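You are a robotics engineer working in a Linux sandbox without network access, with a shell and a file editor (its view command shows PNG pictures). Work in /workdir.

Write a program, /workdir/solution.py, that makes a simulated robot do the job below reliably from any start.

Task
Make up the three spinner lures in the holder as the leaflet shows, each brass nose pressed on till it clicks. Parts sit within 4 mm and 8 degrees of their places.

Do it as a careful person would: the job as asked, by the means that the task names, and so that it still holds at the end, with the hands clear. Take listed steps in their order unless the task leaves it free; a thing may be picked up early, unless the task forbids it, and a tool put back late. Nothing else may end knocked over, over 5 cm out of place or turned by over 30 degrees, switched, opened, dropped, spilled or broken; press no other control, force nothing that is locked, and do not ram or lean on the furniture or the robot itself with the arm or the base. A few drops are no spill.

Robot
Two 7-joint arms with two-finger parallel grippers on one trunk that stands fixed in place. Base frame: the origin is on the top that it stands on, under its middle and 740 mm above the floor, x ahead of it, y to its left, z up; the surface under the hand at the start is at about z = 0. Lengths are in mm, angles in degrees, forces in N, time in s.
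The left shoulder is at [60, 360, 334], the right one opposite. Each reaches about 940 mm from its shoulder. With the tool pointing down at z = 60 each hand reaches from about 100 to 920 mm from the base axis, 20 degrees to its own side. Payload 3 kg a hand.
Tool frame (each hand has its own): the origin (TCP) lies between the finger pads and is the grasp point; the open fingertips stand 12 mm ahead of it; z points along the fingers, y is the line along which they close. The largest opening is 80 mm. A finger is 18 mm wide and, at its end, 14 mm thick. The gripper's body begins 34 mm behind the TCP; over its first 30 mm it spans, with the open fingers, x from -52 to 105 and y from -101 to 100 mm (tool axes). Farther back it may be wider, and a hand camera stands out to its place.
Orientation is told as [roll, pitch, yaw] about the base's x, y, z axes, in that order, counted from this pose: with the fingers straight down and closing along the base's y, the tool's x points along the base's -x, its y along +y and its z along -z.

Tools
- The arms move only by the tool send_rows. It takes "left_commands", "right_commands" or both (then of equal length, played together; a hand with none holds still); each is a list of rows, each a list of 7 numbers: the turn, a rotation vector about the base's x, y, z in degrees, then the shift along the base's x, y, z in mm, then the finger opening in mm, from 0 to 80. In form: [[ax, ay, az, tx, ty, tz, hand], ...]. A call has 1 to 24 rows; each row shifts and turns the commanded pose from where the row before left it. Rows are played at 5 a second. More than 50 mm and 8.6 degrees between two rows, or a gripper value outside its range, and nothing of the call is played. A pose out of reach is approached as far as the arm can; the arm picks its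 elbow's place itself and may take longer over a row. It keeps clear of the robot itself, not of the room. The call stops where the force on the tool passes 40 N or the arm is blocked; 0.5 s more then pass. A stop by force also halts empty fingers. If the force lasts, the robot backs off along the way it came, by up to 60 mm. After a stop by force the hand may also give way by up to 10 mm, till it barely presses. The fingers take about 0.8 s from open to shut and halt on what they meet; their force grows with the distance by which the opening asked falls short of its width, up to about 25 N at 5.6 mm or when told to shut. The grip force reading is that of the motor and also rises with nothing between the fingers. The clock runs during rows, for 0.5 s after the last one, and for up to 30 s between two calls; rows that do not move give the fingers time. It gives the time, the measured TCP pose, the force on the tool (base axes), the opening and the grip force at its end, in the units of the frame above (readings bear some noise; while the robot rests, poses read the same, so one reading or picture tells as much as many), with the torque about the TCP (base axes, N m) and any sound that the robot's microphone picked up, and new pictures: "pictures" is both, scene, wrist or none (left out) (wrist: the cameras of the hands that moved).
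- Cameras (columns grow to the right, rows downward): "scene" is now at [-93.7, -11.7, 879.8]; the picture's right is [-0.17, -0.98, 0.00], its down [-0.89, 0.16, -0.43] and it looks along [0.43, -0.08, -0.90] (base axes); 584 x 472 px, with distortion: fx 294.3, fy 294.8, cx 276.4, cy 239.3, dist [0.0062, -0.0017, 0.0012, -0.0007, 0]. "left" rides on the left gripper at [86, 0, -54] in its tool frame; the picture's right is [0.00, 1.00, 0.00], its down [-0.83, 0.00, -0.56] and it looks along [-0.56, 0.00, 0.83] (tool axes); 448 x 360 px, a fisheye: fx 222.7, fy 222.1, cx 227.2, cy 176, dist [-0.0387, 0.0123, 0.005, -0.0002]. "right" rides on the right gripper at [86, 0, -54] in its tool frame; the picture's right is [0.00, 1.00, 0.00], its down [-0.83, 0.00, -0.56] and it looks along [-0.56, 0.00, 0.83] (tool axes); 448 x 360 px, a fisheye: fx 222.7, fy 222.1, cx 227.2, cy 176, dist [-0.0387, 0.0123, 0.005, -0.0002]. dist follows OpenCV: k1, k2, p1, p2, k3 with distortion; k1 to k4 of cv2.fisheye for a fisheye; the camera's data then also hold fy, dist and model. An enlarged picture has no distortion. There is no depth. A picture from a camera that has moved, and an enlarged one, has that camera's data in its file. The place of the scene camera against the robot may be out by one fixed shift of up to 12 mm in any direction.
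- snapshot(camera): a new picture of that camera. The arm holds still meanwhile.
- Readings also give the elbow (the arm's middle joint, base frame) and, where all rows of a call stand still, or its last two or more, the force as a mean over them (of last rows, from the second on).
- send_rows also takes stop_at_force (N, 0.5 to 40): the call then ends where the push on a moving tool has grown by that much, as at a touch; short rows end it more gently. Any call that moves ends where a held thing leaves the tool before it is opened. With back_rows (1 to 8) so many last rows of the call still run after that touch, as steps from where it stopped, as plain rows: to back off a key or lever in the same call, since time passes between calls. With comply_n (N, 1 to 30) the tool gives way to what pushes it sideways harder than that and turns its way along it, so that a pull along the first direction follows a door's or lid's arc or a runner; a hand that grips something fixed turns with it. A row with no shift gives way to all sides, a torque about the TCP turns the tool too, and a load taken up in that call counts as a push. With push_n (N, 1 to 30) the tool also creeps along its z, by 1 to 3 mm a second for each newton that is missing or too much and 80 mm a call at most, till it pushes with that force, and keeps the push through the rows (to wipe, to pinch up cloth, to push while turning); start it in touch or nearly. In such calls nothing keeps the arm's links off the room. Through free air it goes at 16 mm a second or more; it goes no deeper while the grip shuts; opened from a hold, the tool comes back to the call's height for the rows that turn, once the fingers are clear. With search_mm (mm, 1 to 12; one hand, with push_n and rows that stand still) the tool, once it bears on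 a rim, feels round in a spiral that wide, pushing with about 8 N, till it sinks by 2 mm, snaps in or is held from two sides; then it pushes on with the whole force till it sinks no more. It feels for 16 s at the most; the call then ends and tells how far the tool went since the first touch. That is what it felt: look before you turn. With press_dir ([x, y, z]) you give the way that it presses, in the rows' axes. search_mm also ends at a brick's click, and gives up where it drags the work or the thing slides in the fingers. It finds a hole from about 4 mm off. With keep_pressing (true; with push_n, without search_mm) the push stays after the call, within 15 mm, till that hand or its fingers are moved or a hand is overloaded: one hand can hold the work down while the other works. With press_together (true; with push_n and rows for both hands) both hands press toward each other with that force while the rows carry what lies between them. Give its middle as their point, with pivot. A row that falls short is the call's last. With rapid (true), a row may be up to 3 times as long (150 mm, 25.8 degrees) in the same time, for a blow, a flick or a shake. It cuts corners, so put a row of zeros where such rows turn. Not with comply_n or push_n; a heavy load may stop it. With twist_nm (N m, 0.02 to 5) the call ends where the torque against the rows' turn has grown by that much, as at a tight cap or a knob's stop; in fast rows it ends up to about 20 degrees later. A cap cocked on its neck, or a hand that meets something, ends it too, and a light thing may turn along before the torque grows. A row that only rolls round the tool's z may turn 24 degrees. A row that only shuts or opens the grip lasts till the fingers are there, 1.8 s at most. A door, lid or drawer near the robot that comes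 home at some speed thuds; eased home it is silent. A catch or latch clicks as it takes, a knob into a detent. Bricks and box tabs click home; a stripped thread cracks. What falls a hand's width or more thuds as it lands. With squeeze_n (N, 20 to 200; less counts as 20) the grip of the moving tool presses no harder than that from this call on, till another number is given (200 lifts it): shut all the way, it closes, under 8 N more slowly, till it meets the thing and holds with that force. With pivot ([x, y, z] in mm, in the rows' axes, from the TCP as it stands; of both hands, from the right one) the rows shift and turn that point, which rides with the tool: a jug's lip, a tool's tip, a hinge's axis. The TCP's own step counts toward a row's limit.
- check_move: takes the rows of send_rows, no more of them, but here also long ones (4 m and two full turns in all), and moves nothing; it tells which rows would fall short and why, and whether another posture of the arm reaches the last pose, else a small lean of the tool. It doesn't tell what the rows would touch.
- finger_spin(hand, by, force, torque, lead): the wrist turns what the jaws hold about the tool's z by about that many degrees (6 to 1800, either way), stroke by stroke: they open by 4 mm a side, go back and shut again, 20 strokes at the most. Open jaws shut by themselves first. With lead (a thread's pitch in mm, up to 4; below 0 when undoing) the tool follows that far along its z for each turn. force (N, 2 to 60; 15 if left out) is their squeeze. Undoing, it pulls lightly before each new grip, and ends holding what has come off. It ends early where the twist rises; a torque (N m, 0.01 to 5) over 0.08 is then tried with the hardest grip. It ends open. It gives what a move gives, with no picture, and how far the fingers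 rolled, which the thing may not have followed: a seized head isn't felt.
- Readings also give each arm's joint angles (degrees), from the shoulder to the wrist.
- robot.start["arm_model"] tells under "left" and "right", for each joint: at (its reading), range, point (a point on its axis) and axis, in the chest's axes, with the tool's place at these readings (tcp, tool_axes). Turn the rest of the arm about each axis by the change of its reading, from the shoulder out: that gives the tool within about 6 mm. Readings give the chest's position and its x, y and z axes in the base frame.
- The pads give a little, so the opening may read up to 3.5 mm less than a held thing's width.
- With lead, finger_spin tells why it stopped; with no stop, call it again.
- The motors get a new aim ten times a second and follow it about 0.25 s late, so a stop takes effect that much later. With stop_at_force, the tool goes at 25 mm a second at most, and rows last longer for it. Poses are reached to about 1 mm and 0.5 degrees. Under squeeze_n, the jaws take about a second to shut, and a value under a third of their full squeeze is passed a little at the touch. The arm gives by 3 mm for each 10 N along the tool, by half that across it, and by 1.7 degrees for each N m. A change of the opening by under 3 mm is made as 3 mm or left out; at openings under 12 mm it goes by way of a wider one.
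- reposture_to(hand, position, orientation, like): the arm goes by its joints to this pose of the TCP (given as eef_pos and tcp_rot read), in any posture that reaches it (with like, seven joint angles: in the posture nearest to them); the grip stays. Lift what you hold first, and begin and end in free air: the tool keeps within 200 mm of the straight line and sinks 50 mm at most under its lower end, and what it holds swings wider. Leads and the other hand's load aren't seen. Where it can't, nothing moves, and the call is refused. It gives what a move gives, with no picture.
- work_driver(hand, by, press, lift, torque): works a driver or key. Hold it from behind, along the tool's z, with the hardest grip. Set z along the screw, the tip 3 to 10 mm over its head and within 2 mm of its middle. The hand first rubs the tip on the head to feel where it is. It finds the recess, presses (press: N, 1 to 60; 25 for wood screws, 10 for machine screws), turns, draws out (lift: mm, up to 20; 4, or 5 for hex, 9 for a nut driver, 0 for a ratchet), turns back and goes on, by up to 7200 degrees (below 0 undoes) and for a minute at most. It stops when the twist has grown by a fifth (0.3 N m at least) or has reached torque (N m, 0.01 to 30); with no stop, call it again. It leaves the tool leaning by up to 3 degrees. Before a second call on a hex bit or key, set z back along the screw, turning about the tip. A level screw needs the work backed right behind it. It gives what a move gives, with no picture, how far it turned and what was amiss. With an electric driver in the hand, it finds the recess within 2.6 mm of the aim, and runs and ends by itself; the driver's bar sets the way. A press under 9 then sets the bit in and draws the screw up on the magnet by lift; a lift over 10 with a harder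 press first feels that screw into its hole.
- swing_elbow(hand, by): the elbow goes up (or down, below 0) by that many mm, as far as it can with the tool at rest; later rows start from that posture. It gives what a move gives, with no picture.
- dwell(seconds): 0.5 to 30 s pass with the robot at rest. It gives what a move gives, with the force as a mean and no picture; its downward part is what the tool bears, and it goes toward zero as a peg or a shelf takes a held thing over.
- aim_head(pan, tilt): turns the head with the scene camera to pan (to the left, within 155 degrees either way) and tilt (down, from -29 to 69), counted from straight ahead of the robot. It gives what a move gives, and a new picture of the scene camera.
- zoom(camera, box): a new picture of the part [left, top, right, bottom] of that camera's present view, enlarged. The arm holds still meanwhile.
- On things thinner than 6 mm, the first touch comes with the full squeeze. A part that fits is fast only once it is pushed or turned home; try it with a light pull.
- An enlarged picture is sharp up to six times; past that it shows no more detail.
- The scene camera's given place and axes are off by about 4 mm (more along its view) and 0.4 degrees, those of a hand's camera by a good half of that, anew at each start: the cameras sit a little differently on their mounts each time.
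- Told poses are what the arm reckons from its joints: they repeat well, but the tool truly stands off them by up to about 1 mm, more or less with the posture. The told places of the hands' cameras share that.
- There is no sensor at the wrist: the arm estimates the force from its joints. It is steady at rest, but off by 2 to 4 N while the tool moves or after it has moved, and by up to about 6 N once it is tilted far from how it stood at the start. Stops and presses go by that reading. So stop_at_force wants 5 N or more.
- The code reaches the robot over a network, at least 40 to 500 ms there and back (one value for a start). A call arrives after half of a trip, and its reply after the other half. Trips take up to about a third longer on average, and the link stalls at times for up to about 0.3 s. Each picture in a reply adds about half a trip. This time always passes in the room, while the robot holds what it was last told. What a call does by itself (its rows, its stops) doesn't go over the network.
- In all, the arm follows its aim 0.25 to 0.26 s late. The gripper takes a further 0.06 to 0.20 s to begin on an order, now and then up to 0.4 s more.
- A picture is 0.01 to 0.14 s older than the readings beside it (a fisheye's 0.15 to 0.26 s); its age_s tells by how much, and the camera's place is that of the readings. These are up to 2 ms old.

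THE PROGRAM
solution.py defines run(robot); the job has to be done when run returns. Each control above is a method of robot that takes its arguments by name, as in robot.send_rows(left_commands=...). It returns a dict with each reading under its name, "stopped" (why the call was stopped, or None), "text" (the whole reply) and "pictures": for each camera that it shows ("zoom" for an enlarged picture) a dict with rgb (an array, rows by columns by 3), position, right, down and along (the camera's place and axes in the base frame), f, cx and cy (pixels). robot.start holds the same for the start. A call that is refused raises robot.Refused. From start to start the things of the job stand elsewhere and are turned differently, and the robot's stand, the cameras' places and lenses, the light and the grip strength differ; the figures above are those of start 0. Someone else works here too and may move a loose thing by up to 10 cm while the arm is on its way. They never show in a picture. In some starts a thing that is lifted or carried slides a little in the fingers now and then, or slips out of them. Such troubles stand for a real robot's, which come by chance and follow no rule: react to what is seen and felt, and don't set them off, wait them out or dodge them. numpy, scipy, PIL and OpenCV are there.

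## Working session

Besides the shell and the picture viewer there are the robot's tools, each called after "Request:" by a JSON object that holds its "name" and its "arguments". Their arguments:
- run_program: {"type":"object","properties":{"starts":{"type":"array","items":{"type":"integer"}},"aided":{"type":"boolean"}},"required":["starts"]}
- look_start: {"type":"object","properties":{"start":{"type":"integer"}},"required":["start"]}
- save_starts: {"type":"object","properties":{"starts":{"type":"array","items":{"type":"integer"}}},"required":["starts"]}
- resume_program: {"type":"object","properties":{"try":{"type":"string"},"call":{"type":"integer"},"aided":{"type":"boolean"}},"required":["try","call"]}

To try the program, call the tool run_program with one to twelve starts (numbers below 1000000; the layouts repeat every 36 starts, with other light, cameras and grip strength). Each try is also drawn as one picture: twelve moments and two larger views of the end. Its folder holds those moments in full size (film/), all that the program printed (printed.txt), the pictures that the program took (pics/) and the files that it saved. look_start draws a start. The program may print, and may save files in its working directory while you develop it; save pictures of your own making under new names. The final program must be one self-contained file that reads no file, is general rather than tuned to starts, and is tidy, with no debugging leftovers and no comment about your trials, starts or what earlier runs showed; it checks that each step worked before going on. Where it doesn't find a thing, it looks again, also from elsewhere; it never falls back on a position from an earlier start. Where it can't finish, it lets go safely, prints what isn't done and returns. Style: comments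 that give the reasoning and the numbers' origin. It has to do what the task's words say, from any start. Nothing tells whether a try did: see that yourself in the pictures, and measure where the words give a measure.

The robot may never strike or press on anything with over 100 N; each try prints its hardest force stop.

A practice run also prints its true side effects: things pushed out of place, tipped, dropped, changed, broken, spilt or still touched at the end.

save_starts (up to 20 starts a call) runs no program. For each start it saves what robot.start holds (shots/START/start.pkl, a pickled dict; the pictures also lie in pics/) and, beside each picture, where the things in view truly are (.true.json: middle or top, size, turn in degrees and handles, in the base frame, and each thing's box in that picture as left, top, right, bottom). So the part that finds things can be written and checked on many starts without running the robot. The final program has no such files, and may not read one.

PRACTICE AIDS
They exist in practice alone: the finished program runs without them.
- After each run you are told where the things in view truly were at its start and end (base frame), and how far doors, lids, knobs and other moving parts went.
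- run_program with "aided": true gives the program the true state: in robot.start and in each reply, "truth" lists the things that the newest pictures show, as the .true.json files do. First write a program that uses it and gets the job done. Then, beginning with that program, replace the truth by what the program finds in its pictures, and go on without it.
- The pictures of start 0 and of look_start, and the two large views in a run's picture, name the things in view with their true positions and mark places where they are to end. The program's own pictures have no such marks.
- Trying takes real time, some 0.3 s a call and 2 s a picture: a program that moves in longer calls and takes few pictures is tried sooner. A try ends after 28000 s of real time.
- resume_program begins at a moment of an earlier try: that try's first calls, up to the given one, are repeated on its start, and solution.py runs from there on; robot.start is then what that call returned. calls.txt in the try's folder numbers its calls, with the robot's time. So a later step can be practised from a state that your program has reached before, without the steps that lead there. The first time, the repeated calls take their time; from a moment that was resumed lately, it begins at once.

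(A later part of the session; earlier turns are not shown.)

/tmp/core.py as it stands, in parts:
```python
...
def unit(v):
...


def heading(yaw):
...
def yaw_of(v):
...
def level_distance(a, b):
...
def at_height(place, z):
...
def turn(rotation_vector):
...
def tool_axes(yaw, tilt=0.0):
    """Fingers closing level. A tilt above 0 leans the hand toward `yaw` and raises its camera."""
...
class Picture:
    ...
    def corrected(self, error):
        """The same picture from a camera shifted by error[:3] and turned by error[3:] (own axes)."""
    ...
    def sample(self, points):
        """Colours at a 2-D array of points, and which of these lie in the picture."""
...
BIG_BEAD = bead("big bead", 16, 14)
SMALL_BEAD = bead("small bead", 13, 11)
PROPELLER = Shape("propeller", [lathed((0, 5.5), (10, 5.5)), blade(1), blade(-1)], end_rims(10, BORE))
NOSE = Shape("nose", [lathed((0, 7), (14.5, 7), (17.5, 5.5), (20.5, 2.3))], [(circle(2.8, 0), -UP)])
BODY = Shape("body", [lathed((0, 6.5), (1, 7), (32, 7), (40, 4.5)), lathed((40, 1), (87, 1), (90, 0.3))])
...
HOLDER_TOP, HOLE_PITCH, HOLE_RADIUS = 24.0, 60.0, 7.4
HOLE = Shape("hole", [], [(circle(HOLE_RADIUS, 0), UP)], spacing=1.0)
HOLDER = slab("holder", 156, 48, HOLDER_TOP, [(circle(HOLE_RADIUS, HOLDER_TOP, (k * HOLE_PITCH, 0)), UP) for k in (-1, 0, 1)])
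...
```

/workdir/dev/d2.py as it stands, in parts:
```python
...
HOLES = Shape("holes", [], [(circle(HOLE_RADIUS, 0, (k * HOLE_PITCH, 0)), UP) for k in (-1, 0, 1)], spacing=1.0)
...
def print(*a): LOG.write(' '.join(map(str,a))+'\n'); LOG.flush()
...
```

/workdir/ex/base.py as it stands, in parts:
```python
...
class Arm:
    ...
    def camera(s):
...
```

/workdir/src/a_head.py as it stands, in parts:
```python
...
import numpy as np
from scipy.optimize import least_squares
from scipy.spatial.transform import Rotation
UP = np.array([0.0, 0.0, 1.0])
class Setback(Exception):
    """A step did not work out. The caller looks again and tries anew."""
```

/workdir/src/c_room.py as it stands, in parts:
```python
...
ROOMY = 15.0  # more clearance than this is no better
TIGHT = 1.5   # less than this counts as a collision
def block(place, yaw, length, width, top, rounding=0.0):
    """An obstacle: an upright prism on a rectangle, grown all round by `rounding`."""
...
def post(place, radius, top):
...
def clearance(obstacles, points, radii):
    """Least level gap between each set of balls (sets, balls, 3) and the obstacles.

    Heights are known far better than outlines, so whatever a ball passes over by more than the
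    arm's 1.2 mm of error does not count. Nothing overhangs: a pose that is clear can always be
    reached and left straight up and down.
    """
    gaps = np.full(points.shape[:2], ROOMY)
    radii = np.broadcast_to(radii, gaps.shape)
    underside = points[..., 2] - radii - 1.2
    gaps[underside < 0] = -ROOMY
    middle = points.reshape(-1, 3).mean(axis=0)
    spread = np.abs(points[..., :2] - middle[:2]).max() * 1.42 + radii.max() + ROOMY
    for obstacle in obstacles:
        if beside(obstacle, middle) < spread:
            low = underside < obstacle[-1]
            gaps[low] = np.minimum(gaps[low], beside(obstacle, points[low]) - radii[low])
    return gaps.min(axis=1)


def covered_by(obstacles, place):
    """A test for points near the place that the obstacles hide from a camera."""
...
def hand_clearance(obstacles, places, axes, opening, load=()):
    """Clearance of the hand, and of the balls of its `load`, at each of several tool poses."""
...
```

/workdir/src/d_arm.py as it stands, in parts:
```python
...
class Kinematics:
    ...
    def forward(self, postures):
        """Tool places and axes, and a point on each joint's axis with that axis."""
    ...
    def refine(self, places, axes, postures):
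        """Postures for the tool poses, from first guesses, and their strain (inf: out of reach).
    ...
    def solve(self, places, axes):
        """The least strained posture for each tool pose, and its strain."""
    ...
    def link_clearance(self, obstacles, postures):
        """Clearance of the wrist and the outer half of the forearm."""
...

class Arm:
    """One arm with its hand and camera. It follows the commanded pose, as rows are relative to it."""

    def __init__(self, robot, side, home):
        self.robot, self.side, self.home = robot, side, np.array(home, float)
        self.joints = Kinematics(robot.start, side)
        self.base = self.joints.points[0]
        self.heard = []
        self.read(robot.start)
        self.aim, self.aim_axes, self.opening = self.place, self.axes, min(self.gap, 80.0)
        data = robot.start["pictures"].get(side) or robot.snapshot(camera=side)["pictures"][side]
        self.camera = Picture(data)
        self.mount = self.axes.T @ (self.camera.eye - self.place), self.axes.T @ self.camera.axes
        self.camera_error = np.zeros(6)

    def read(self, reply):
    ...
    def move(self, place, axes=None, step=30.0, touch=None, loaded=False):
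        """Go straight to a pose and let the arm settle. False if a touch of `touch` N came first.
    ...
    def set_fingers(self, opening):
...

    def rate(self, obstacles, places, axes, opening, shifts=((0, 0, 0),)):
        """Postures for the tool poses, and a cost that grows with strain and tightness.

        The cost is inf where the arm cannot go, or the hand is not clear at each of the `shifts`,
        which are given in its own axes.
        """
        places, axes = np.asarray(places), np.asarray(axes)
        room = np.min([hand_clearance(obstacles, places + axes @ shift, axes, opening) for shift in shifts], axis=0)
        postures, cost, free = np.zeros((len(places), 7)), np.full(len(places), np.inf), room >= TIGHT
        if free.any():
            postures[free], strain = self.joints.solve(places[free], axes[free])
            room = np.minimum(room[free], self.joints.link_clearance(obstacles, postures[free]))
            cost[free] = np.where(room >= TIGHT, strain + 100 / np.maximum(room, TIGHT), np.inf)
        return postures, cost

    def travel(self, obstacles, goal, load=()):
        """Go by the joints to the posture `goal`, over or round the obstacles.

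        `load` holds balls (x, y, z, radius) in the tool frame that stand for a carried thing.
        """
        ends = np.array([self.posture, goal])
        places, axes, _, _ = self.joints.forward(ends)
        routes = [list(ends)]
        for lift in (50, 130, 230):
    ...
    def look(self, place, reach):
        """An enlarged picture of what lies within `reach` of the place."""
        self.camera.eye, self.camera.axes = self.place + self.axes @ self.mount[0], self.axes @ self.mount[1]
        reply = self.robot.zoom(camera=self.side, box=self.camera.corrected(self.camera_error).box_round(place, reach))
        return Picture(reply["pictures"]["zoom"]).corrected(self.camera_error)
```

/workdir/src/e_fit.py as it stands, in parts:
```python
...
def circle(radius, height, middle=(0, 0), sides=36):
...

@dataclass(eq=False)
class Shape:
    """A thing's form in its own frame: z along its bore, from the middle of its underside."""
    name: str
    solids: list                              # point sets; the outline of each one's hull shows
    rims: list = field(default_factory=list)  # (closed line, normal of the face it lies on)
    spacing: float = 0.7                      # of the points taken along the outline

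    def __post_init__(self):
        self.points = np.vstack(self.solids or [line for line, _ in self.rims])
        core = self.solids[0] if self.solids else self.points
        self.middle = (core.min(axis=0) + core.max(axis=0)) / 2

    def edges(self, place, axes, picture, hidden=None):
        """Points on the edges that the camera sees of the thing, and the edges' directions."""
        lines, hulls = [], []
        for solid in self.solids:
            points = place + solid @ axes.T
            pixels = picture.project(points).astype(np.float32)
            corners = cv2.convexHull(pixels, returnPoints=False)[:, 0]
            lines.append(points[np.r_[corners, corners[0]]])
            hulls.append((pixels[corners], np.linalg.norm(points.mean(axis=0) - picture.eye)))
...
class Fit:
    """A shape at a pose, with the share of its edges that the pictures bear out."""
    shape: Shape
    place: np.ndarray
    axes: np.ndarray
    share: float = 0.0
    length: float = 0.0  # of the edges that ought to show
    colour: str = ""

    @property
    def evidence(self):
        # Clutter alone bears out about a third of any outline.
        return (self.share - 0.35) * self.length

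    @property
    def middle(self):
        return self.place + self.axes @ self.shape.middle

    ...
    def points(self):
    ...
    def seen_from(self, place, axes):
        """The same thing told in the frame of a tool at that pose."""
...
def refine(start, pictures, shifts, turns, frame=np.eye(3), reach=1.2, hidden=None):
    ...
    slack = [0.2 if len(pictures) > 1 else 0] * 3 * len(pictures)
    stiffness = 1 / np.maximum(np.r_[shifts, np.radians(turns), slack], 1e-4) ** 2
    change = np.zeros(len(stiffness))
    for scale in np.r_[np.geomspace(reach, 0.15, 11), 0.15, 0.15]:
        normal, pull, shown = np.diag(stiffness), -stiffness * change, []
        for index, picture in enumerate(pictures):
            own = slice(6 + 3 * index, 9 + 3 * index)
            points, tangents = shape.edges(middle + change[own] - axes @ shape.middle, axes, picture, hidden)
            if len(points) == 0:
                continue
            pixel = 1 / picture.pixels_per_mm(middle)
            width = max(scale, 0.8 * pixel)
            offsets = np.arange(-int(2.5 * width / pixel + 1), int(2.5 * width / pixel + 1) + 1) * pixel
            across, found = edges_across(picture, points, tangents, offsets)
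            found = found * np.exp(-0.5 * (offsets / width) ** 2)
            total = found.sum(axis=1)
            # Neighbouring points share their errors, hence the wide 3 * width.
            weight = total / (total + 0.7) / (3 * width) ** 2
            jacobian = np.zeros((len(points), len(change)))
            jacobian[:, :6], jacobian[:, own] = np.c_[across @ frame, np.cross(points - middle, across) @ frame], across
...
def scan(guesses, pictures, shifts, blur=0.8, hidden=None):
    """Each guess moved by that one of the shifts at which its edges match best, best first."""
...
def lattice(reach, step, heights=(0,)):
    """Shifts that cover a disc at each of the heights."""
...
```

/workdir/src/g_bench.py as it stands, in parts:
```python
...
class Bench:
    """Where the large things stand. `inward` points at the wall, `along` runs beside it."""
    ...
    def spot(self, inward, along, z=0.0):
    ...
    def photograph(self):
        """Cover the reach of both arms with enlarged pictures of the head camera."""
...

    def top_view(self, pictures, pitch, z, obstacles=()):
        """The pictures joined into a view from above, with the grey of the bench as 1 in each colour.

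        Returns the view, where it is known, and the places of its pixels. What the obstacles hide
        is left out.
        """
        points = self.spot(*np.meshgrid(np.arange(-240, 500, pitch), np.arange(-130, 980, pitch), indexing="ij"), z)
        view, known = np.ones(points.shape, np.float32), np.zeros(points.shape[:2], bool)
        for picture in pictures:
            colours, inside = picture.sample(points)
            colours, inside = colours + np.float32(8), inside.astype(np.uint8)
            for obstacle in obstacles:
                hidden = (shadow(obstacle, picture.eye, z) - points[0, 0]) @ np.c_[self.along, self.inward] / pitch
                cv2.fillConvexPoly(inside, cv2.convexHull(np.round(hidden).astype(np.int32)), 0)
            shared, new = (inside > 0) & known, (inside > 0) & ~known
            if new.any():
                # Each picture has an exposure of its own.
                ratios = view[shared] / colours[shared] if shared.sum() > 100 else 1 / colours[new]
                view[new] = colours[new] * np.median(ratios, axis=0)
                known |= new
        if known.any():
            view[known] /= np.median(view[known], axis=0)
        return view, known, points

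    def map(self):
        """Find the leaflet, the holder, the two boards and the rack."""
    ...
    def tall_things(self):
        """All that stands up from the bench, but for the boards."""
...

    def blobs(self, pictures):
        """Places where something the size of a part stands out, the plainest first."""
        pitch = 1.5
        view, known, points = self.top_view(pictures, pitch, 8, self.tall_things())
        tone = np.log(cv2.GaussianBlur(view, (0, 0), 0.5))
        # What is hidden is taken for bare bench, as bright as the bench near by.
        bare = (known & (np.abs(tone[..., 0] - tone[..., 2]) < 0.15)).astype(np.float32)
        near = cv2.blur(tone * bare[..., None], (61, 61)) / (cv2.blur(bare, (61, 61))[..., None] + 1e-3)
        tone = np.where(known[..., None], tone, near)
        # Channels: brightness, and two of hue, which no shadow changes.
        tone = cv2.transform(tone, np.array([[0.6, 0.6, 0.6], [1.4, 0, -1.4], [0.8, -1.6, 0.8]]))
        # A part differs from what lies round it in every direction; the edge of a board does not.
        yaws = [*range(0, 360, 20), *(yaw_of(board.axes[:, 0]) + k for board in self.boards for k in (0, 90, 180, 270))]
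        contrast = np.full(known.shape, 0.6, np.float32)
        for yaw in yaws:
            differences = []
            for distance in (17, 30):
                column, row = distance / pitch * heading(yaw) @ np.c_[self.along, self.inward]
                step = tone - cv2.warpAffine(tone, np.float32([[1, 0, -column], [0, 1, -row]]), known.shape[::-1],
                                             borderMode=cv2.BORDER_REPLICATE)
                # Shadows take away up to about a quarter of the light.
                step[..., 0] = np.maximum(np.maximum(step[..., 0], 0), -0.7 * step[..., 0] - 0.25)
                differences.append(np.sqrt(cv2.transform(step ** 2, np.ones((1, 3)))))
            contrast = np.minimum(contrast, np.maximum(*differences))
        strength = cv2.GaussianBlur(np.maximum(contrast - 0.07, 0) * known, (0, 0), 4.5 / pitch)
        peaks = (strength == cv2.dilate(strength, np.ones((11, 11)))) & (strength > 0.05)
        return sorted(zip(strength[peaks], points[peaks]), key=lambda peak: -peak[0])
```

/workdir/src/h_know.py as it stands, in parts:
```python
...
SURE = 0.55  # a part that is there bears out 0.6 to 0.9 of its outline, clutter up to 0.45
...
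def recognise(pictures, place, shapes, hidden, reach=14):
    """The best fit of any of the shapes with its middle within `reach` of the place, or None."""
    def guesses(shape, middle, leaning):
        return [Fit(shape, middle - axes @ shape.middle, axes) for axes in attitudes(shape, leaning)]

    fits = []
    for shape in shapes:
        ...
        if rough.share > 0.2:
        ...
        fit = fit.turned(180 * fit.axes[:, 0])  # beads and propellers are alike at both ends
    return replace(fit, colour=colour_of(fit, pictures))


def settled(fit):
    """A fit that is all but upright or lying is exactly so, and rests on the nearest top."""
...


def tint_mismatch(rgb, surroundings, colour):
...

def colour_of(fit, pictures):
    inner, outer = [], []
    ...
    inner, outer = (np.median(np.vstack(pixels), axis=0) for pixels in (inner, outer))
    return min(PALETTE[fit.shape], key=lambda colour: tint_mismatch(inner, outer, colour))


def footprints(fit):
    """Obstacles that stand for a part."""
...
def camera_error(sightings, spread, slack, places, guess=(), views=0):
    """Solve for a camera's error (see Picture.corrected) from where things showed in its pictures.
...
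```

View /workdir/v/m.png

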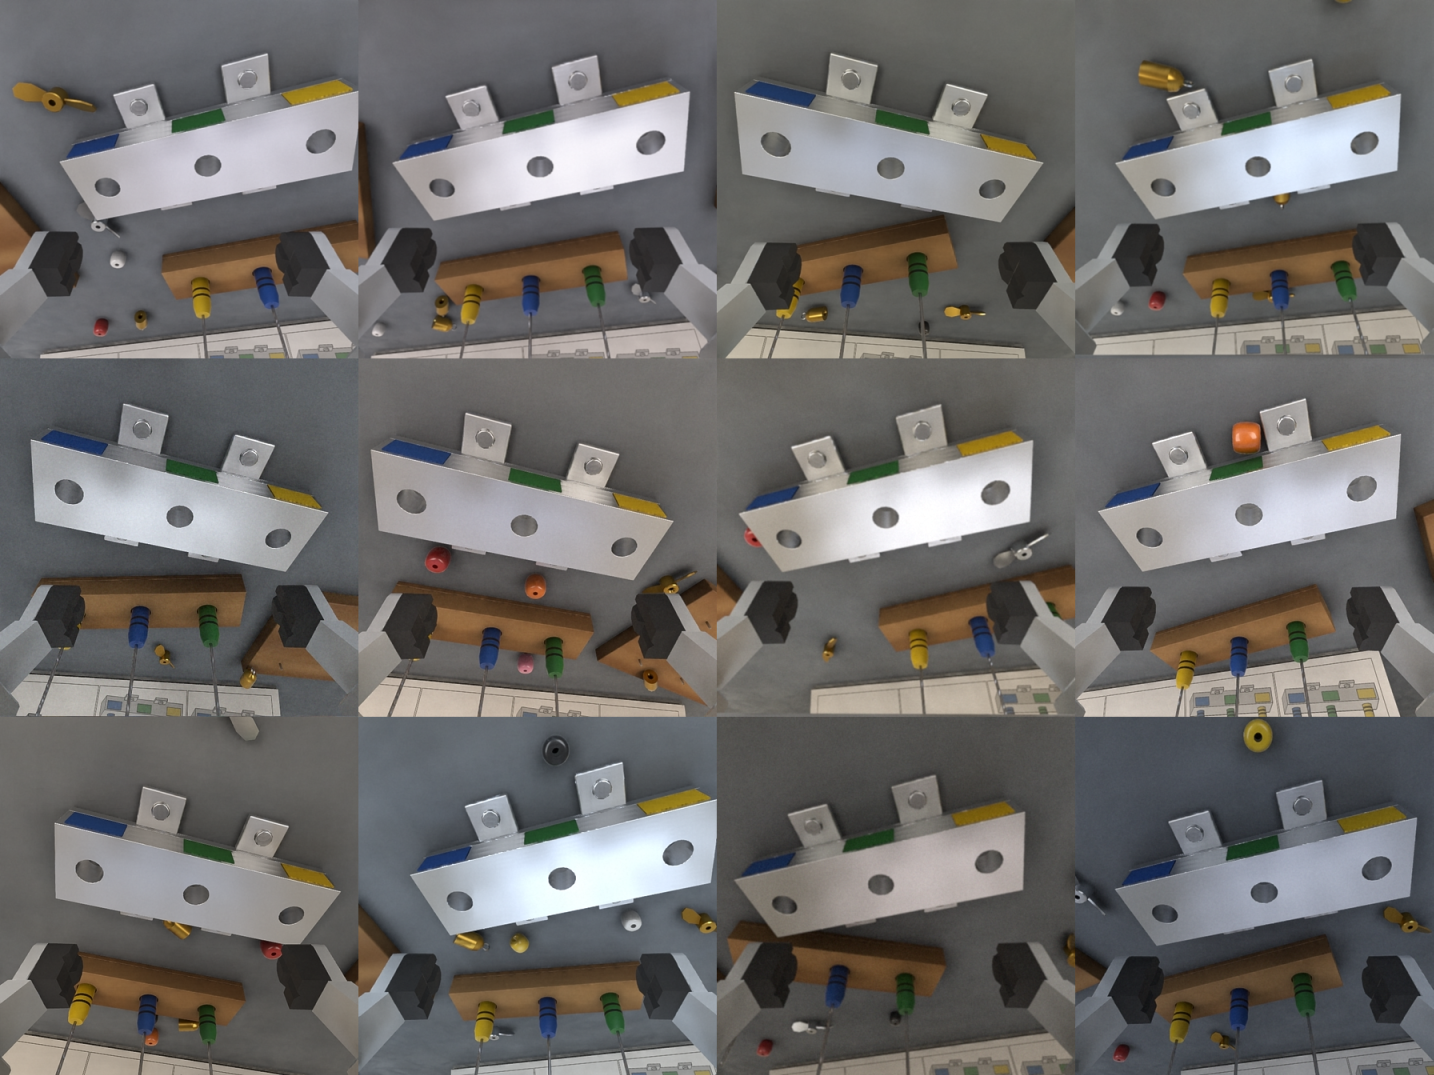

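```bash
cd /workdir; python - <<'E'
import re
p='src/d_arm.py'; s=open(p).read()
old=s[s.index('    def rate(self, obstacles'):s.index('    def travel(self')]
new='''    def rate(self, obstacles, places, axes, opening, rise=0.0, shifts=((0, 0, 0),)):
        """A Pose for each of the tool poses, to be come down on from `rise` above it.

        The cost grows with strain and tightness. It is inf where the arm cannot go, or the hand is
        not clear at each of the `shifts`, which are given in its own axes.
        """
        places, axes = np.reshape(places, (-1, 3)), np.reshape(axes, (-1, 3, 3))
        rise = np.broadcast_to(rise, len(places))
        postures, cost = np.zeros((len(places), 7)), np.full(len(places), np.inf)
        room = np.min([hand_clearance(obstacles, places + axes @ shift, axes, opening) for shift in shifts], axis=0)
        free = room >= TIGHT
        if free.any():
            low, strain = self.joints.solve(places[free], axes[free])
            postures[free], strain_above = self.joints.refine((places + np.outer(rise, UP))[free], axes[free], low)
            room = np.minimum(room[free], self.joints.link_clearance(obstacles, low))
            cost[free] = np.where(room >= TIGHT, np.maximum(strain, strain_above) + 100 / np.maximum(room, TIGHT), np.inf)
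        return [Pose(self, *values) for values in zip(places, axes, rise, postures, cost)]

'''
s=s.replace(old,new)
s=s.replace('''class Arm:
    """One arm''','''@dataclass(eq=False)
class Pose:
    """A tool pose for an arm. `posture` holds the tool `rise` above it."""
    arm: "Arm"
    place: np.ndarray
    axes: np.ndarray
    rise: float
    posture: np.ndarray
    cost: float

    @property
    def price(self):
        """The cost, and more where a posture much like this one has gone wrong before."""
        return self.cost + sum(80 * np.exp(-np.sum((self.posture - bad) ** 2) / 25 ** 2) for bad in self.arm.shunned)

    def shun(self):
        self.arm.shunned.append(self.posture)


class Arm:
    """One arm''')
s=s.replace("        self.heard = []\n","        self.heard, self.shunned = [], []\n")
s+='''    def look_twice(self, place, reach, spread):
        """Two such pictures, from `spread` to either side of the present pose."""
        middle, pictures = self.aim, []
        for side in (-spread, spread):
            self.move(middle + side * self.aim_axes[:, 1])
            pictures.append(self.look(place, reach))
        return pictures


'''
s=s.replace("corrected(self.camera_error)\n\n\n    def look_twice","corrected(self.camera_error)\n\n    def look_twice")
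open(p,'w').write(s)

p='src/e_fit.py'; s=open(p).read()
s=s.replace('''    colour: str = ""

''','''    mismatch: dict = None  # by colour: how far the thing looks from it

    @property
    def colour(self):
        return min(self.mismatch, key=self.mismatch.get)

''')
open(p,'w').write(s)

p='src/h_know.py'; s=open(p).read()
s=s.replace('''    return replace(fit, colour=colour_of(fit, pictures))
''','''    return coloured(settled(fit), pictures)


def find_upright(guess, pictures, hidden, reach, heights=(0,)):
    """A thing that stands about as `guess` does, within `reach` and at one of the heights, or None."""
    rough = scan([guess], pictures, lattice(reach, 0.8, heights), hidden=hidden)[0]
    fit = refine(rough, pictures, (2, 2, min(np.ptp(heights), 2)), (1, 1, 5), hidden=hidden)
    return coloured(fit, pictures) if fit.share > SURE and fit.length > 15 else None
''')
s=s.replace("def colour_of(fit, pictures):","def coloured(fit, pictures):")
s=s.replace("    return min(PALETTE[fit.shape], key=lambda colour: tint_mismatch(inner, outer, colour))","    return replace(fit, mismatch={colour: tint_mismatch(inner, outer, colour) for colour in PALETTE[fit.shape]})")
open(p,'w').write(s)

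p='src/g_bench.py'; s=open(p).read()
s=s.replace('''    def blobs(self, pictures):
        """Places where something the size of a part stands out, the plainest first."""''','''    def blobs(self, pictures, standing):
        """Places where something the size of a part stands out, with its strength, the plainest first.

        `standing` holds further obstacles that are to be left out of the pictures.
        """''')
s=s.replace("self.top_view(pictures, pitch, 8, self.tall_things())","self.top_view(pictures, pitch, 8, self.tall_things() + standing)")
open(p,'w').write(s)
p='src/a_head.py'; s=open(p).read()
s=s.replace("import least_squares","import least_squares, linear_sum_assignment")
open(p,'w').write(s)
p='src/c_room.py'; s=open(p).read()
s=s.replace('''    gaps = np.full(points.shape[:2], ROOMY)
    radii''','''    if len(points) == 0:
        return np.zeros(0)
    gaps = np.full(points.shape[:2], ROOMY)
    radii''')
open(p,'w').write(s)
E
tail -22 src/d_arm.py
cat > src/i_scout.py <<'E'
# ---------------------------------------------------------------------------------------------
# Keeping track of where everything is
# ---------------------------------------------------------------------------------------------

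SMALL_PARTS = (BIG_BEAD, PROPELLER, SMALL_BEAD, NOSE)


@dataclass(eq=False)
class Lure:
    mark: int                                  # index into MARKS
    hole: np.ndarray                           # the middle of its rim
    parts: dict = field(default_factory=dict)  # what sits on it so far, by shape
    clicked: bool = False
    trouble: str = ""                          # why the work on it was given up


class Scout:
    """Knows the bench and the parts on it, and takes the arms there. One arm is out at a time."""

    def __init__(self, robot):
        self.bench = Bench(robot)
        near, far = ("right", "left")[::self.bench.side]
        # Parked like this, the arms are out of each other's way and of the head camera's view.
        self.arms = [Arm(robot, far, [32, -42, 0, 135, 0, 87, 0]), Arm(robot, near, [-60, -10, 0, 125, 0, 65, 0])]
        self.active = None
        self.parts, self.lures = [], []
        self.leads, self.blanks = [], []  # blobs not looked at yet; places where a look found nothing
        self.racked = []                  # obstacles for the bodies until they are measured
        self.sightings = []               # (true place, where the head camera's first map put it)

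    def placed(self):
        return [fit for lure in self.lures for fit in lure.parts.values()]

    def obstacles(self, arm=None, without=()):
        things = self.bench.obstacles() + self.racked + [post(place, 20, 30) for strength, place in self.leads if strength > 0.15]
        things += [thing for fit in self.parts + self.placed() if fit not in without for thing in footprints(fit)]
        for other in self.arms:
            if arm not in (None, other):
                things += [post(other.base, 100, 750), post(other.joints.forward(other.home[None])[0][0], 120, 900)]
        return things

    def park(self):
        if self.active:
            self.active.travel(self.obstacles(self.active), self.active.home)
            self.active = None

    def go(self, poses, load=()):
        """Bring an arm above the cheapest of the poses that it finds a way to, and return that."""
        poses = [pose for pose in poses if np.isfinite(pose.cost)]
        for _ in range(min(len(poses), 6)):
            pose = min(poses, key=lambda pose: pose.price)
            if pose.arm is not self.active:
                self.park()
                self.active = pose.arm
            try:
                pose.arm.travel(self.obstacles(pose.arm), pose.posture, load)
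                return pose
            except Setback as setback:
                print(setback)
                pose.shun()
                poses.remove(pose)
        raise Setback("no arm finds a way there")

    def viewpoints(self, arm, place, yaws, tilts, distances, spread, subject=()):
        """Poses that aim the hand camera at the place, dearer the more of it is hidden from them."""
        grid = np.array(list(itertools.product(yaws, tilts, distances)), float)
        axes = np.array([tool_axes(yaw, tilt) for yaw, tilt, _ in grid])
        poses = arm.rate(self.obstacles(arm), place - axes[:, :, 2] * grid[:, 2:], axes, arm.gap,
                         shifts=[(0, side * (spread + 6), 6) for side in (-1, 1)])
        hidden, ring = covered_by(self.obstacles(without=subject), place), place + circle(9, 3, sides=6)[:6]
        for pose, (_, tilt, distance) in zip(poses, grid):
            if np.isfinite(pose.cost):
                eyes = [pose.place + pose.axes @ (arm.mount[0] + [0, side * spread, 0]) for side in (-1, 1)]
                pose.cost += 0.4 * distance + 0.2 * abs(tilt) + sum(60 * hidden(ring, eye).mean() for eye in eyes)
                pose.cost += 0.04 * np.abs(pose.posture - arm.posture).sum()
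        return poses

    def glance(self, place, reach, subject=(), like=None):
        """Two close pictures of a place, and the pose they were taken from.

        An arm's error changes with its posture, so what is to be gripped in the pose `like` is
        best measured from one much like it.
        """
        yaws, tilts = np.arange(0, 360, 30), (-15, 0, 15, 30, 45)
        if like:
            yaws = yaws + yaw_of(like.axes[:, 1])
        poses = [pose for arm in ([like.arm] if like else self.arms)
                 for pose in self.viewpoints(arm, place, yaws, tilts, (55, 85, 125), 28, subject)]
        for pose in poses if like else ():
            pose.cost += 0.25 * np.abs(pose.posture - like.posture).sum()
        pose = self.go(poses)
        try:
            return pose.arm.look_twice(place, reach, 28), pose
        except Setback:
            pose.shun()
            raise

    def set_up(self):
        """Map the bench, set the cameras right on the holder and read its marks."""
        bench = self.bench
        if not bench.tiles:
            for arm in self.arms:
                arm.opening = 30.0
                arm.move(at_height(arm.place, max(arm.place[2], 400)), step=45)
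                arm.travel(bench.obstacles(), arm.home)
        self.park()
        bench.photograph()
        bench.map()
        self.racked = [block(bench.rack.place, yaw_of(bench.rack.axes[:, 0]), 2 * RACK_PITCH, 0, WIRE_TIP, 20)]
        apparent = bench.holder.middle + HOLDER_TOP / 2 * UP
        pictures = [picture for arm in self.arms[::-1] for picture in self.calibrate(arm)]
        self.sightings = [(at_height(bench.holder.place, HOLDER_TOP), bench.pictures[0], apparent)]
        self.correct_head()

        holes = [bench.holder.place + bench.holder.axes @ [k * HOLE_PITCH, 0, HOLDER_TOP] for k in (-1, 0, 1)]
        front = -np.sign(bench.holder.axes[:, 1] @ bench.inward) * bench.holder.axes[:, 1]
        mismatch = np.zeros((3, 3))
        for picture in pictures:
            for row, hole in enumerate(holes):
                patch = hole + 24 * front + np.array([[bench.holder.axes @ [x, 0, z] for x in (-6, 0, 6)] for z in (-14, -12, -10)])
                colours, inside = picture.sample(patch)
                if inside.all() and unit(picture.eye - patch[1, 1]) @ front > 0.2:
                    rgb, surroundings = (np.median(pixels, axis=(0, 1)) for pixels in (colours, picture.rgb))
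                    mismatch[row] += [tint_mismatch(rgb, surroundings, colour) for colour in MARKS]
        if not mismatch.all():
            raise Setback("the holder's marks are not to be seen")
        self.lures = [Lure(mark, holes[row]) for mark, row in enumerate(linear_sum_assignment(mismatch.T)[1])]

    def calibrate(self, arm):
        """Find a hand camera's error, and the holder's place, from views of the holes from all round."""
        holder, pictures, sightings = self.bench.holder, [], []
        middle, arm.camera_error = at_height(holder.place, HOLDER_TOP), np.zeros(6)
        for yaw in yaw_of(self.bench.inward) + np.arange(0, 360, 60):
            try:
                self.go(self.viewpoints(arm, middle, yaw + np.array([-15, 0, 15]), (-25, -12, 0, 15, 30), (60, 90), 0))
            except Setback:
                continue
            pictures.append(arm.look(middle, 85))
            guesses = [Fit(HOLES, holder.place, turn(change * UP) @ holder.axes) for change in (-1.5, 0, 1.5)]
            row = scan(guesses, pictures[-1:], lattice(24, 1), blur=1.2)[0]
            for k in (-1, 0, 1):
                guess = Fit(HOLE, row.place + row.axes @ [k * HOLE_PITCH, 0, HOLDER_TOP], np.eye(3))
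                hole = refine(scan([guess], pictures[-1:], lattice(4, 0.5))[0], pictures[-1:], (2, 2, 0), (0, 0, 0))
                if hole.share > 0.6:
                    sightings.append((len(pictures) - 1, pictures[-1], k, hole.place))
        if len(sightings) < 7:
            raise Setback(f"the {arm.side} camera does not see the holder's holes")

        def holes(pose):
            return {k: at_height(pose, HOLDER_TOP) + k * HOLE_PITCH * heading(pose[2]) for k in (-1, 0, 1)}

        # The mounts are out by some 2.5 mm and 0.25 degrees, the arm by 0.35 mm from view to view.
        arm.camera_error, pose = camera_error(sightings, np.repeat([2.5, 0.25], 3), 0.35, holes,
                                              [*holder.place[:2], yaw_of(holder.axes[:, 0])], len(pictures))
        self.bench.holder = Fit(HOLDER, at_height(pose, 0), turn(pose[2] * UP))
        return [picture.corrected(arm.camera_error) for picture in pictures]

    def correct_head(self):
        """Set the head camera right by what the hand cameras have measured, and map the bench anew."""
        raw = self.bench.tiles[0]
        # Each sighting is restated as a point on the same ray of the uncorrected camera.
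        sightings = [(index, raw, index, raw.eye + raw.axes @ picture.axes.T @ (apparent - picture.eye))
                     for index, (_, picture, apparent) in enumerate(self.sightings)]
        places = [place for place, _, _ in self.sightings]
        self.bench.camera_error, _ = camera_error(sightings, np.repeat([8, 0.4], 3), 1.2, lambda _: places, views=len(places))
        self.bench.map()

    def lacking(self, shape):
        """The lures that still wait for such a part."""
        return [lure for lure in self.lures if shape not in lure.parts and not lure.trouble]

    def missing(self):
        return [shape for shape in SEAT if sum(part.shape is shape for part in self.parts) < len(self.lacking(shape))]

    def inspect(self, place, shapes, standing=False, subject=None, like=None):
        """Look closely at a place and put what is found there on the list, in place of `subject`."""
        pictures, pose = self.glance(place, 55 if standing else 36, [subject], like)
        hidden = covered_by(self.obstacles(without=[subject]), place)
        if standing:
            foot = place - 45 * UP
            fit = find_upright(Fit(BODY, foot, np.eye(3)), pictures, hidden, 14)
        else:
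            fit = recognise(pictures, place, shapes, hidden)
        self.parts = [part for part in self.parts if part is not subject
                      and not (fit and part.shape is fit.shape and level_distance(part.middle, fit.middle) < 8)]
        if fit:
            self.parts.append(fit)
        else:
            pose.shun()
        return fit

    def remeasure(self, part, like):
        standing = part.shape is BODY and part.tilt < 10
        place = part.place + 45 * UP if standing else part.middle
        fit = self.inspect(place, [part.shape], standing, part, like)
        if fit is None:
            raise Setback(f"the {part.colour} {part.shape.name} is no longer where it was")
        return fit

    def survey(self, afresh=True):
        """Look at what stands out in the head camera's pictures, until no part is missing."""
        bench = self.bench
        if afresh:
            self.park()
            bench.photograph()
            bench.map()
        if BODY in self.missing():
            slots = [bench.rack.place + bench.rack.axes @ [k * RACK_PITCH, 0, RACK_FLOOR + 45] for k in (-1, 0, 1)]
            slots = [slot for slot in slots if all(level_distance(slot, part.place) > 12 for part in self.parts)]
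            while slots:
                slot = slots.pop()
                self.racked = [post(other, 14, WIRE_TIP) for other in slots]
                self.inspect(slot, [BODY], standing=True)
        self.follow(bench.pictures, head=True)
E
```

```text
        except self.robot.Refused as refusal:
            raise Setback(f"the {self.side} arm refused a move: {refusal}") from None
        if self.stopped or np.linalg.norm(self.place - place) > 3:
            self.aim, self.aim_axes = self.place, self.axes
            raise Setback(f"the {self.side} arm {self.stopped or 'fell short'}")
        self.aim, self.aim_axes = place, axes

    def look(self, place, reach):
        """An enlarged picture of what lies within `reach` of the place."""
        self.camera.eye, self.camera.axes = self.place + self.axes @ self.mount[0], self.axes @ self.mount[1]
        reply = self.robot.zoom(camera=self.side, box=self.camera.corrected(self.camera_error).box_round(place, reach))
        return Picture(reply["pictures"]["zoom"]).corrected(self.camera_error)

    def look_twice(self, place, reach, spread):
        """Two such pictures, from `spread` to either side of the present pose."""
        middle, pictures = self.aim, []
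        for side in (-spread, spread):
            self.move(middle + side * self.aim_axes[:, 1])
            pictures.append(self.look(place, reach))
        return pictures
```

```bash
cd /workdir; cat > src/i_scout.py <<'E'
# ---------------------------------------------------------------------------------------------
# Keeping track of where everything is
# ---------------------------------------------------------------------------------------------

@dataclass(eq=False)
class Lure:
    mark: int                                  # index into MARKS
    hole: np.ndarray                           # the middle of its rim
    parts: dict = field(default_factory=dict)  # what sits on it so far, by shape
    clicked: bool = False
    trouble: str = ""                          # why the work on it was given up


class Scout:
    """Knows the bench and the parts on it, and takes the arms there. One arm is out at a time."""

    def __init__(self, robot):
        self.bench = Bench(robot)
        near, far = ("right", "left")[::self.bench.side]
        # Parked like this, the arms are out of each other's way and of the head camera's view.
        self.arms = [Arm(robot, far, [32, -42, 0, 135, 0, 87, 0]), Arm(robot, near, [-60, -10, 0, 125, 0, 65, 0])]
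        self.active = None
        self.parts, self.lures = [], []
        self.racked = []     # obstacles for the bodies until they are measured
        self.blanks = []     # places where a close look found nothing
        self.sightings = []  # (place by a hand camera, place by the uncorrected head camera)

    def placed(self):
        return [fit for lure in self.lures for fit in lure.parts.values()]

    def obstacles(self, arm=None, without=()):
        things = self.bench.obstacles() + self.racked
        things += [thing for fit in self.parts + self.placed() if fit not in without for thing in footprints(fit)]
        for other in self.arms:
            if arm not in (None, other):
                things += [post(other.base, 100, 750), post(other.home_place, 120, 900)]
        return things

    def park(self):
        if self.active:
            self.active.travel(self.obstacles(self.active), self.active.home)
            self.active = None

    def go(self, poses, load=()):
        """Bring an arm above the cheapest of the poses that it finds a way to, and return that."""
        poses = [pose for pose in poses if np.isfinite(pose.cost)]
        for _ in range(min(len(poses), 6)):
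            pose = min(poses, key=lambda pose: pose.price)
            if pose.arm is not self.active:
                self.park()
                self.active = pose.arm
            try:
                pose.arm.travel(self.obstacles(pose.arm), pose.posture, load)
                return pose
            except Setback as setback:
                print(setback)
                pose.shun()
                poses.remove(pose)
        raise Setback("no arm finds a way there")

    def viewpoints(self, arm, place, yaws, tilts, distances, spread, subject=None):
        """Poses that aim the hand camera at the place, dearer the more of it is hidden from them."""
        grid = np.array(list(itertools.product(yaws, tilts, distances)), float)
        axes = np.array([tool_axes(yaw, tilt) for yaw, tilt, _ in grid])
        poses = arm.rate(self.obstacles(arm), place - axes[:, :, 2] * grid[:, 2:], axes, arm.gap,
                         shifts=[(0, side * (spread + 6), 6) for side in (-1, 1)])
        hidden, ring = covered_by(self.obstacles(without=[subject]), place), place + circle(9, 3, sides=6)[:6]
        for pose, (_, tilt, distance) in zip(poses, grid):
            if np.isfinite(pose.cost):
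                eyes = [pose.place + pose.axes @ (arm.mount[0] + [0, side * spread, 0]) for side in (-1, 1)]
                pose.cost += 0.4 * distance + 0.2 * abs(tilt) + sum(60 * hidden(ring, eye).mean() for eye in eyes)
                pose.cost += 0.04 * np.abs(pose.posture - arm.posture).sum()
        return poses

    def glance(self, place, reach, subject=None, like=None):
        """Two close pictures of a place, and the pose they were taken from.

        An arm's error changes with its posture, so what is to be gripped in the pose `like` is
        best measured from one much like it.
        """
        yaws = np.arange(0, 360, 30) + (yaw_of(like.axes[:, 1]) if like else 0)
        poses = [pose for arm in ([like.arm] if like else self.arms)
                 for pose in self.viewpoints(arm, place, yaws, (-15, 0, 15, 30, 45), (55, 85, 125), 28, subject)]
        for pose in poses if like else ():
            pose.cost += 0.25 * np.abs(pose.posture - like.posture).sum()
        pose = self.go(poses)
        try:
            return pose.arm.look_twice(place, reach, 28), pose
        except Setback:
            pose.shun()
            raise

    def set_up(self):
        """Map the bench, set the cameras right on the holder and read its marks."""
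        bench = self.bench
        if not bench.tiles:
            for arm in self.arms:
                arm.move(at_height(arm.place, max(arm.place[2], 400)), step=45)
                arm.set_fingers(30)
                arm.travel(bench.obstacles(), arm.home)
        self.park()
        bench.photograph()
        bench.map()
        self.racked = [block(bench.rack.place, yaw_of(bench.rack.axes[:, 0]), 2 * RACK_PITCH, 0, WIRE_TIP, 20)]
        apparent = bench.uncorrected(at_height(bench.holder.place, HOLDER_TOP))
        pictures = [picture for arm in self.arms[::-1] for picture in self.calibrate(arm)]
        self.sightings = [(at_height(bench.holder.place, HOLDER_TOP), apparent)]
        self.correct_head()
        self.read_marks(pictures)

    def calibrate(self, arm):
        """Find a hand camera's error, and the holder's place, from views of the holes from all round."""
        holder, pictures, sightings = self.bench.holder, [], []
        middle, arm.camera_error = at_height(holder.place, HOLDER_TOP), np.zeros(6)
        for yaw in yaw_of(self.bench.inward) + np.arange(0, 360, 60):
            try:
                self.go(self.viewpoints(arm, middle, yaw + np.array([-15, 0, 15]), (-25, -12, 0, 15, 30), (60, 90), 0))
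            except Setback:
                continue
            pictures.append(arm.look(middle, 85))
            guesses = [Fit(HOLES, holder.place, turn(change * UP) @ holder.axes) for change in (-1.5, 0, 1.5)]
            row = scan(guesses, pictures[-1:], lattice(24, 1), blur=1.2)[0]
            for k in (-1, 0, 1):
                hole = find_hole(row.place + row.axes @ [k * HOLE_PITCH, 0, HOLDER_TOP], pictures[-1:])
                if hole:
                    sightings.append((len(pictures) - 1, pictures[-1], k, hole.place))
        if len(sightings) < 7:
            raise Setback(f"the {arm.side} camera does not see the holder's holes")

        def holes(pose):
            return {k: at_height(pose, HOLDER_TOP) + k * HOLE_PITCH * heading(pose[2]) for k in (-1, 0, 1)}

        # The mounts are out by some 2.5 mm and 0.25 degrees, the arm by 0.35 mm from view to view.
        arm.camera_error, pose = camera_error(sightings, np.repeat([2.5, 0.25], 3), 0.35, holes,
                                              [*holder.place[:2], yaw_of(holder.axes[:, 0])], len(pictures))
        self.bench.holder = Fit(HOLDER, at_height(pose, 0), turn(pose[2] * UP))
        return [picture.corrected(arm.camera_error) for picture in pictures]

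    def correct_head(self):
        """Set the head camera right by what the hand cameras have measured, and map the bench anew."""
        places = [place for place, _ in self.sightings]
        sightings = [(index, self.bench.tiles[0], index, apparent) for index, (_, apparent) in enumerate(self.sightings)]
        self.bench.camera_error, _ = camera_error(sightings, np.repeat([8, 0.4], 3), 1.2, lambda _: places, views=len(places))
        self.bench.map()

    def read_marks(self, pictures):
        """Each hole has a coloured mark below it, on the holder's front."""
        holder, mismatch = self.bench.holder, np.zeros((3, 3))
        holes = [holder.place + holder.axes @ [k * HOLE_PITCH, 0, HOLDER_TOP] for k in (-1, 0, 1)]
        front = -np.sign(holder.axes[:, 1] @ self.bench.inward) * holder.axes[:, 1]
        patch = 24 * front + np.array([[holder.axes @ [x, 0, z] for x in (-6, 0, 6)] for z in (-14, -12, -10)])
        for picture, (column, hole) in itertools.product(pictures, enumerate(holes)):
            colours, inside = picture.sample(hole + patch)
            if inside.all() and unit(picture.eye - hole - patch[1, 1]) @ front > 0.2:
                rgb, surroundings = (np.median(pixels, axis=(0, 1)) for pixels in (colours, picture.rgb))
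                mismatch[:, column] += [tint_mismatch(rgb, surroundings, colour) for colour in MARKS]
        if not mismatch.all():
            raise Setback("the holder's marks are not to be seen")
        self.lures = [Lure(mark, holes[column]) for mark, column in zip(*linear_sum_assignment(mismatch))]

    def inspect(self, place, shapes, subject=None, like=None):
        """Look closely at a place, and list what is found there in place of `subject`.

        With no shapes given, the place is the foot of a standing body.
        """
        hidden = covered_by(self.obstacles(without=[subject]), place)
        if shapes:
            pictures, pose = self.glance(place, 36, subject, like)
            fit = recognise(pictures, place, shapes, hidden)
        else:
            pictures, pose = self.glance(place + 45 * UP, 55, subject, like)
            fit = find_upright(Fit(BODY, place, np.eye(3)), pictures, hidden, 14)
        if fit is None:
            pose.shun()  # so that a second look comes from elsewhere
        self.parts = [part for part in self.parts if part is not subject
                      and not (fit and level_distance(part.middle, fit.middle) < 8)] + [fit] * bool(fit)
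        return fit

    def remeasure(self, part, like=None):
        standing = part.shape is BODY and part.tilt < 10
        fit = self.inspect(*((part.place, []) if standing else (part.middle, [part.shape])), part, like)
        if fit is None:
            raise Setback(f"the {part.colour} {part.shape.name} is no longer where it was")
        return fit

    def lacking(self, shape):
        """The lures that still wait for such a part."""
        return [lure for lure in self.lures if shape not in lure.parts and not lure.trouble]

    def missing(self):
        return [shape for shape in SEAT if sum(part.shape is shape for part in self.parts) < len(self.lacking(shape))]

    def take_stock(self):
        """Measure the bodies in the rack, then whatever stands out in the head camera's pictures."""
        rack = self.bench.rack
        slots = [rack.place + rack.axes @ [k * RACK_PITCH, 0, RACK_FLOOR] for k in (-1, 0, 1)]
        slots = [slot for slot in slots if BODY in self.missing()
                 and all(level_distance(slot, part.place) > 12 for part in self.parts)]
        for index, slot in enumerate(slots):
            self.racked = [post(other, 12, WIRE_TIP) for other in slots[index:]]
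            self.inspect(slot, [])
        self.racked = []
        self.follow(self.bench.pictures)

    def follow(self, pictures):
        """Inspect the blobs in the pictures that no known part explains, until nothing is missing."""
        standing = [thing for fit in self.parts + self.placed() if fit.points[:, 2].max() > 45 for thing in footprints(fit)]
        leads = [(strength - 0.2 * sum(level_distance(place, blank) < 10 for blank in self.blanks), place)
                 for strength, place in self.bench.blobs(pictures, standing)]
        # Blobs over 0.3 are parts, and are taken in one pass along the bench; weaker ones may be.
        for strength, place in sorted(leads, key=lambda lead: (-min(lead[0], 0.3), lead[1] @ self.bench.along)):
            missing = self.missing()
            if not missing or strength < 0:
                break
            if any(level_distance(place, part.middle) < 13 for part in self.parts):
                continue
            try:
                fit = self.inspect(place, [shape for shape in SEAT if shape is not BODY or BODY in missing])
            except Setback:
                fit = None
            if fit is None:
                self.blanks.append(place)
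            elif pictures[0].eye[2] > 700:
                self.sightings.append((fit.middle, self.bench.uncorrected(place)))

    def survey(self):
        self.park()
        self.bench.photograph()
        self.bench.map()
        self.take_stock()

    def sweep(self):
        """Go over the bench with the hand cameras, which see what is hidden from the head."""
        pictures = []
        for inward, along in itertools.product((-100, 100, 300), (0, 200, 400, 600, 800)):
            place = self.bench.spot(inward, along)
            try:
                pose = self.go([pose for arm in self.arms
                                for pose in self.viewpoints(arm, place, range(0, 360, 45), (0, 20, 40), (200,), 0)])
                pictures.append(pose.arm.look(place, 125))
            except Setback:
                continue
        self.follow(pictures)

    def find(self, shape, lure):
        """The part of that shape for the lure. It is searched for if need be."""
        for search in (self.survey, self.sweep, None):
            lures, parts = self.lacking(shape), [part for part in self.parts if part.shape is shape]
            colours = [PALETTE[shape][other.mark] for other in lures]
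            mismatch = np.reshape([part.mismatch[colour] for colour in colours for part in parts], (len(lures), len(parts)))
            for row, column in zip(*linear_sum_assignment(mismatch)):
                # In a full set, the best sharing out is safer than one part's own best match.
                if lures[row] is lure and (parts[column].colour == colours[row]
                                           or len(parts) >= len(lures) and mismatch[row, column] < 0.1):
                    return parts[column]
            if search:
                search()
        raise Setback(f"the {PALETTE[shape][lure.mark]} {shape.name} is nowhere to be seen")


E
python - <<'E'
p='/workdir/src/g_bench.py'; s=open(p).read()
s=s.replace('''    def top_view(self''','''    def uncorrected(self, place):
        """Where something that is seen at the place would be seen without the camera's correction."""
        raw, picture = self.tiles[0], self.pictures[0]
        return raw.eye + raw.axes @ picture.axes.T @ (place - picture.eye)

    def top_view(self''')
open(p,'w').write(s)
p='/workdir/src/h_know.py'; s=open(p).read()
s=s.replace('''def settled(fit):''','''def find_hole(place, pictures):
    """The rim of the holder's hole that lies within 4 mm of the place, or None."""
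    hole = refine(scan([Fit(HOLE, place, np.eye(3))], pictures, lattice(4, 0.5))[0], pictures, (2, 2, 0), (0, 0, 0))
    return hole if hole.share > 0.6 else None


def settled(fit):''')
open(p,'w').write(s)
p='/workdir/src/d_arm.py'; s=open(p).read()
s=s.replace("        self.base = self.joints.points[0]\n","        self.base, self.home_place = self.joints.points[0], self.joints.forward(self.home[None])[0][0]\n")
open(p,'w').write(s)
E
cat > src/j_plan.py <<'E'
# ---------------------------------------------------------------------------------------------
# Planning grips
# ---------------------------------------------------------------------------------------------

YAWS = np.arange(0, 360, 15.0)
LIFT = 40.0   # a grip is come down on from this high: enough to draw a body from the rack
HOVER = 12.0  # a part's height over the wire or the hole while both are measured


@dataclass(eq=False)
class Grip:
    pose: Pose
    opening: float
    width: float  # of the part between the pads
    held: Fit     # the part in the tool frame
    firm: bool    # good enough to thread the part with


def finger_reach(tilt):
    """Height of the TCP at which the fingers' lowest corner is 1.5 above the ground."""
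    return 1.5 + 12 * np.cos(np.radians(tilt)) + 9 * abs(np.sin(np.radians(tilt)))


def holds(part):
    """Ways to take a part: (point between the pads, yaws of the hand, width, whether it is firm)."""
    shape, upright = part.shape, part.tilt < 1

    def across(direction):
        return yaw_of(direction) + np.array([90.0, -90.0])

    if shape is PROPELLER:
        # By the hub, or else by the blades' tips.
        return [(part.middle, across(part.axes[:, k]), width, k == 1 and upright)
                for k, width in ((1, 10.8), (0, 42.6)) if abs(part.axes[2, k]) < 0.45]
    # A lying nose is taken near its shoulder, so that its foot stands out beyond the fingers.
    height, width = {BODY: (68, 2.1), NOSE: (7 if upright else 11.5, 12.7), BIG_BEAD: (7, 15.6), SMALL_BEAD: (5.5, 12.8)}[shape]
    yaws = YAWS if upright else across(np.cross(UP, part.axes[:, 2]))
    return [(part.place + height * part.axes[:, 2], yaws, width, upright)]


def grips(arm, part, obstacles, rough):
    """The arm's grips on a part, best first. `rough` adds those that only serve to shift it."""
    ground, found = max(part.points[:, 2].min(), 0), []
    tilts = (-30, -24, -12, 0, 12, 24, 36, 45, 50) if rough else (-24, -12, 0, 12, 24)
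    # Each entry: play beside the part, shift along the pads, rise, and what that costs.
    variants = [(6, 0, 0, 0), (3, 0, 0, 10), (3, 4, 0, 18), (3, -4, 0, 18)]
    variants += [(3, shift, 3.8, 40) for shift in (-5, 0, 5)] if rough else []
    for (point, yaws, width, firm), (play, shift, rise, extra) in itertools.product(holds(part), variants):
        if not (rough or firm):
            continue
        grid = list(itertools.product(yaws, tilts))
        places, axes = [], [tool_axes(yaw, tilt) for yaw, tilt in grid]
        for yaw, tilt in grid:
            z = max(point[2], ground + finger_reach(tilt))
            # The pads' lowest corner is not to get ahead of a part that lies low.
            back = max(12 * np.sin(np.radians(tilt)) - 9 * np.cos(np.radians(tilt)), 0) * (z > point[2])
            places.append(at_height(point, z + rise) + (back + shift) * heading(yaw))
        opening = max(width + 2 * play, 13)
        for pose, (_, tilt) in zip(arm.rate(obstacles, places, axes, opening, LIFT), grid):
            if np.isfinite(pose.cost):
                pose.cost += extra + 0.3 * abs(tilt) + 25 * (width > 20)
                found.append(Grip(pose, opening, width, part.seen_from(pose.place, pose.axes), firm and not rise))
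    return sorted(found, key=lambda grip: grip.pose.price)


def rate_once(arm, obstacles, candidates, shifts=((0, 0, 0),)):
    """Poses for a list of (grip, place, axes, rise, extra cost); like ones are worked out only once."""
    poses, keys = {}, [(grip.opening, *np.round(place), *np.round(axes.ravel(), 2) + 0.0) for grip, place, axes, _, _ in candidates]
    for opening in {key[0] for key in keys}:
        distinct = {key: candidate for key, candidate in zip(keys, candidates) if key[0] == opening}
        _, places, axes, rises, _ = zip(*distinct.values())
        poses.update(zip(distinct, arm.rate(obstacles, places, axes, opening, rises, shifts)))
    return [(grip, replace(poses[key], place=place, axes=axes, cost=poses[key].cost + extra))
            for key, (grip, place, axes, _, extra) in zip(keys, candidates) if np.isfinite(poses[key].cost)]


def threadings(grips, lure, holder, obstacles):
    """Pairs of a grip and a pose in which it lets go of the part on the lure."""
    candidates = []
    for grip in grips:
        held = grip.held
        entry = HOLDER_TOP if held.shape is BODY else WIRE_TIP
        # The leaflet draws blades and eyes in line with the holder.
        yaws = yaw_of(holder.axes[:, 0]) + np.array([0, 180]) if held.shape in (PROPELLER, NOSE) else YAWS
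        for yaw in yaws:
            axes = turn(yaw * UP) @ held.axes.T
            seated = at_height(lure.hole, SEAT[held.shape]) - axes @ held.place
            # Beads and propellers slide down by themselves. The palm is 34 behind the TCP and has
            # to stay above the wire's tip.
            lowest = max(WIRE_TIP - 29 - seated[2], 0.8)
            for drop in [0] if held.shape in (BODY, NOSE) else [lowest, lowest + 6, lowest + 12]:
                candidates.append((grip, seated + drop * UP, axes, entry + HOVER - SEAT[held.shape] - drop, 0.6 * drop))
    return rate_once(grips[0].pose.arm, obstacles, candidates) if candidates else []


def settings(grips, spot, obstacles):
    """Pairs of a grip and a pose in which it stands the part on a spot."""
    candidates = []
    for grip in grips:
        held = grip.held
        bore = held.axes[:, 2] * (1 if held.shape in (NOSE, BODY) else -np.sign(held.axes[2, 2]))
        level = np.degrees(np.arctan2(bore[0], -bore[2]))  # the tilt at which the part is upright
        # A part let go on a slant rights itself: a body up to 16 degrees, the others up to 33.
        limit = 3 if held.shape is BODY else 22
        for tilt in {np.clip(level, *span) for span in ((-50, 50), (-30, 45), (-24, 24), (-12, 12), (0, 0))}:
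            if abs(tilt - level) <= limit:
                carried = held.carried(np.zeros(3), tool_axes(0, tilt))
                resting = 0.3 - carried.points[:, 2].min()
                drop = max(finger_reach(tilt) - resting, 0)
                for yaw in YAWS:
                    place = spot + at_height(-turn(yaw * UP) @ carried.middle, resting + drop)
                    candidates.append((grip, place, tool_axes(yaw, tilt), LIFT, 1.2 * abs(tilt - level) + 5 * drop))
    return rate_once(grips[0].pose.arm, obstacles, candidates) if candidates else []


def best(pairs):
    """The cheapest pair of a grip and a pose to let go in, with its price; or None."""
    priced = [(grip.pose.price + pose.price, grip, pose) for grip, pose in pairs]
    return min(priced, key=lambda plan: plan[0], default=None)


E
```

```text
(no output)
```

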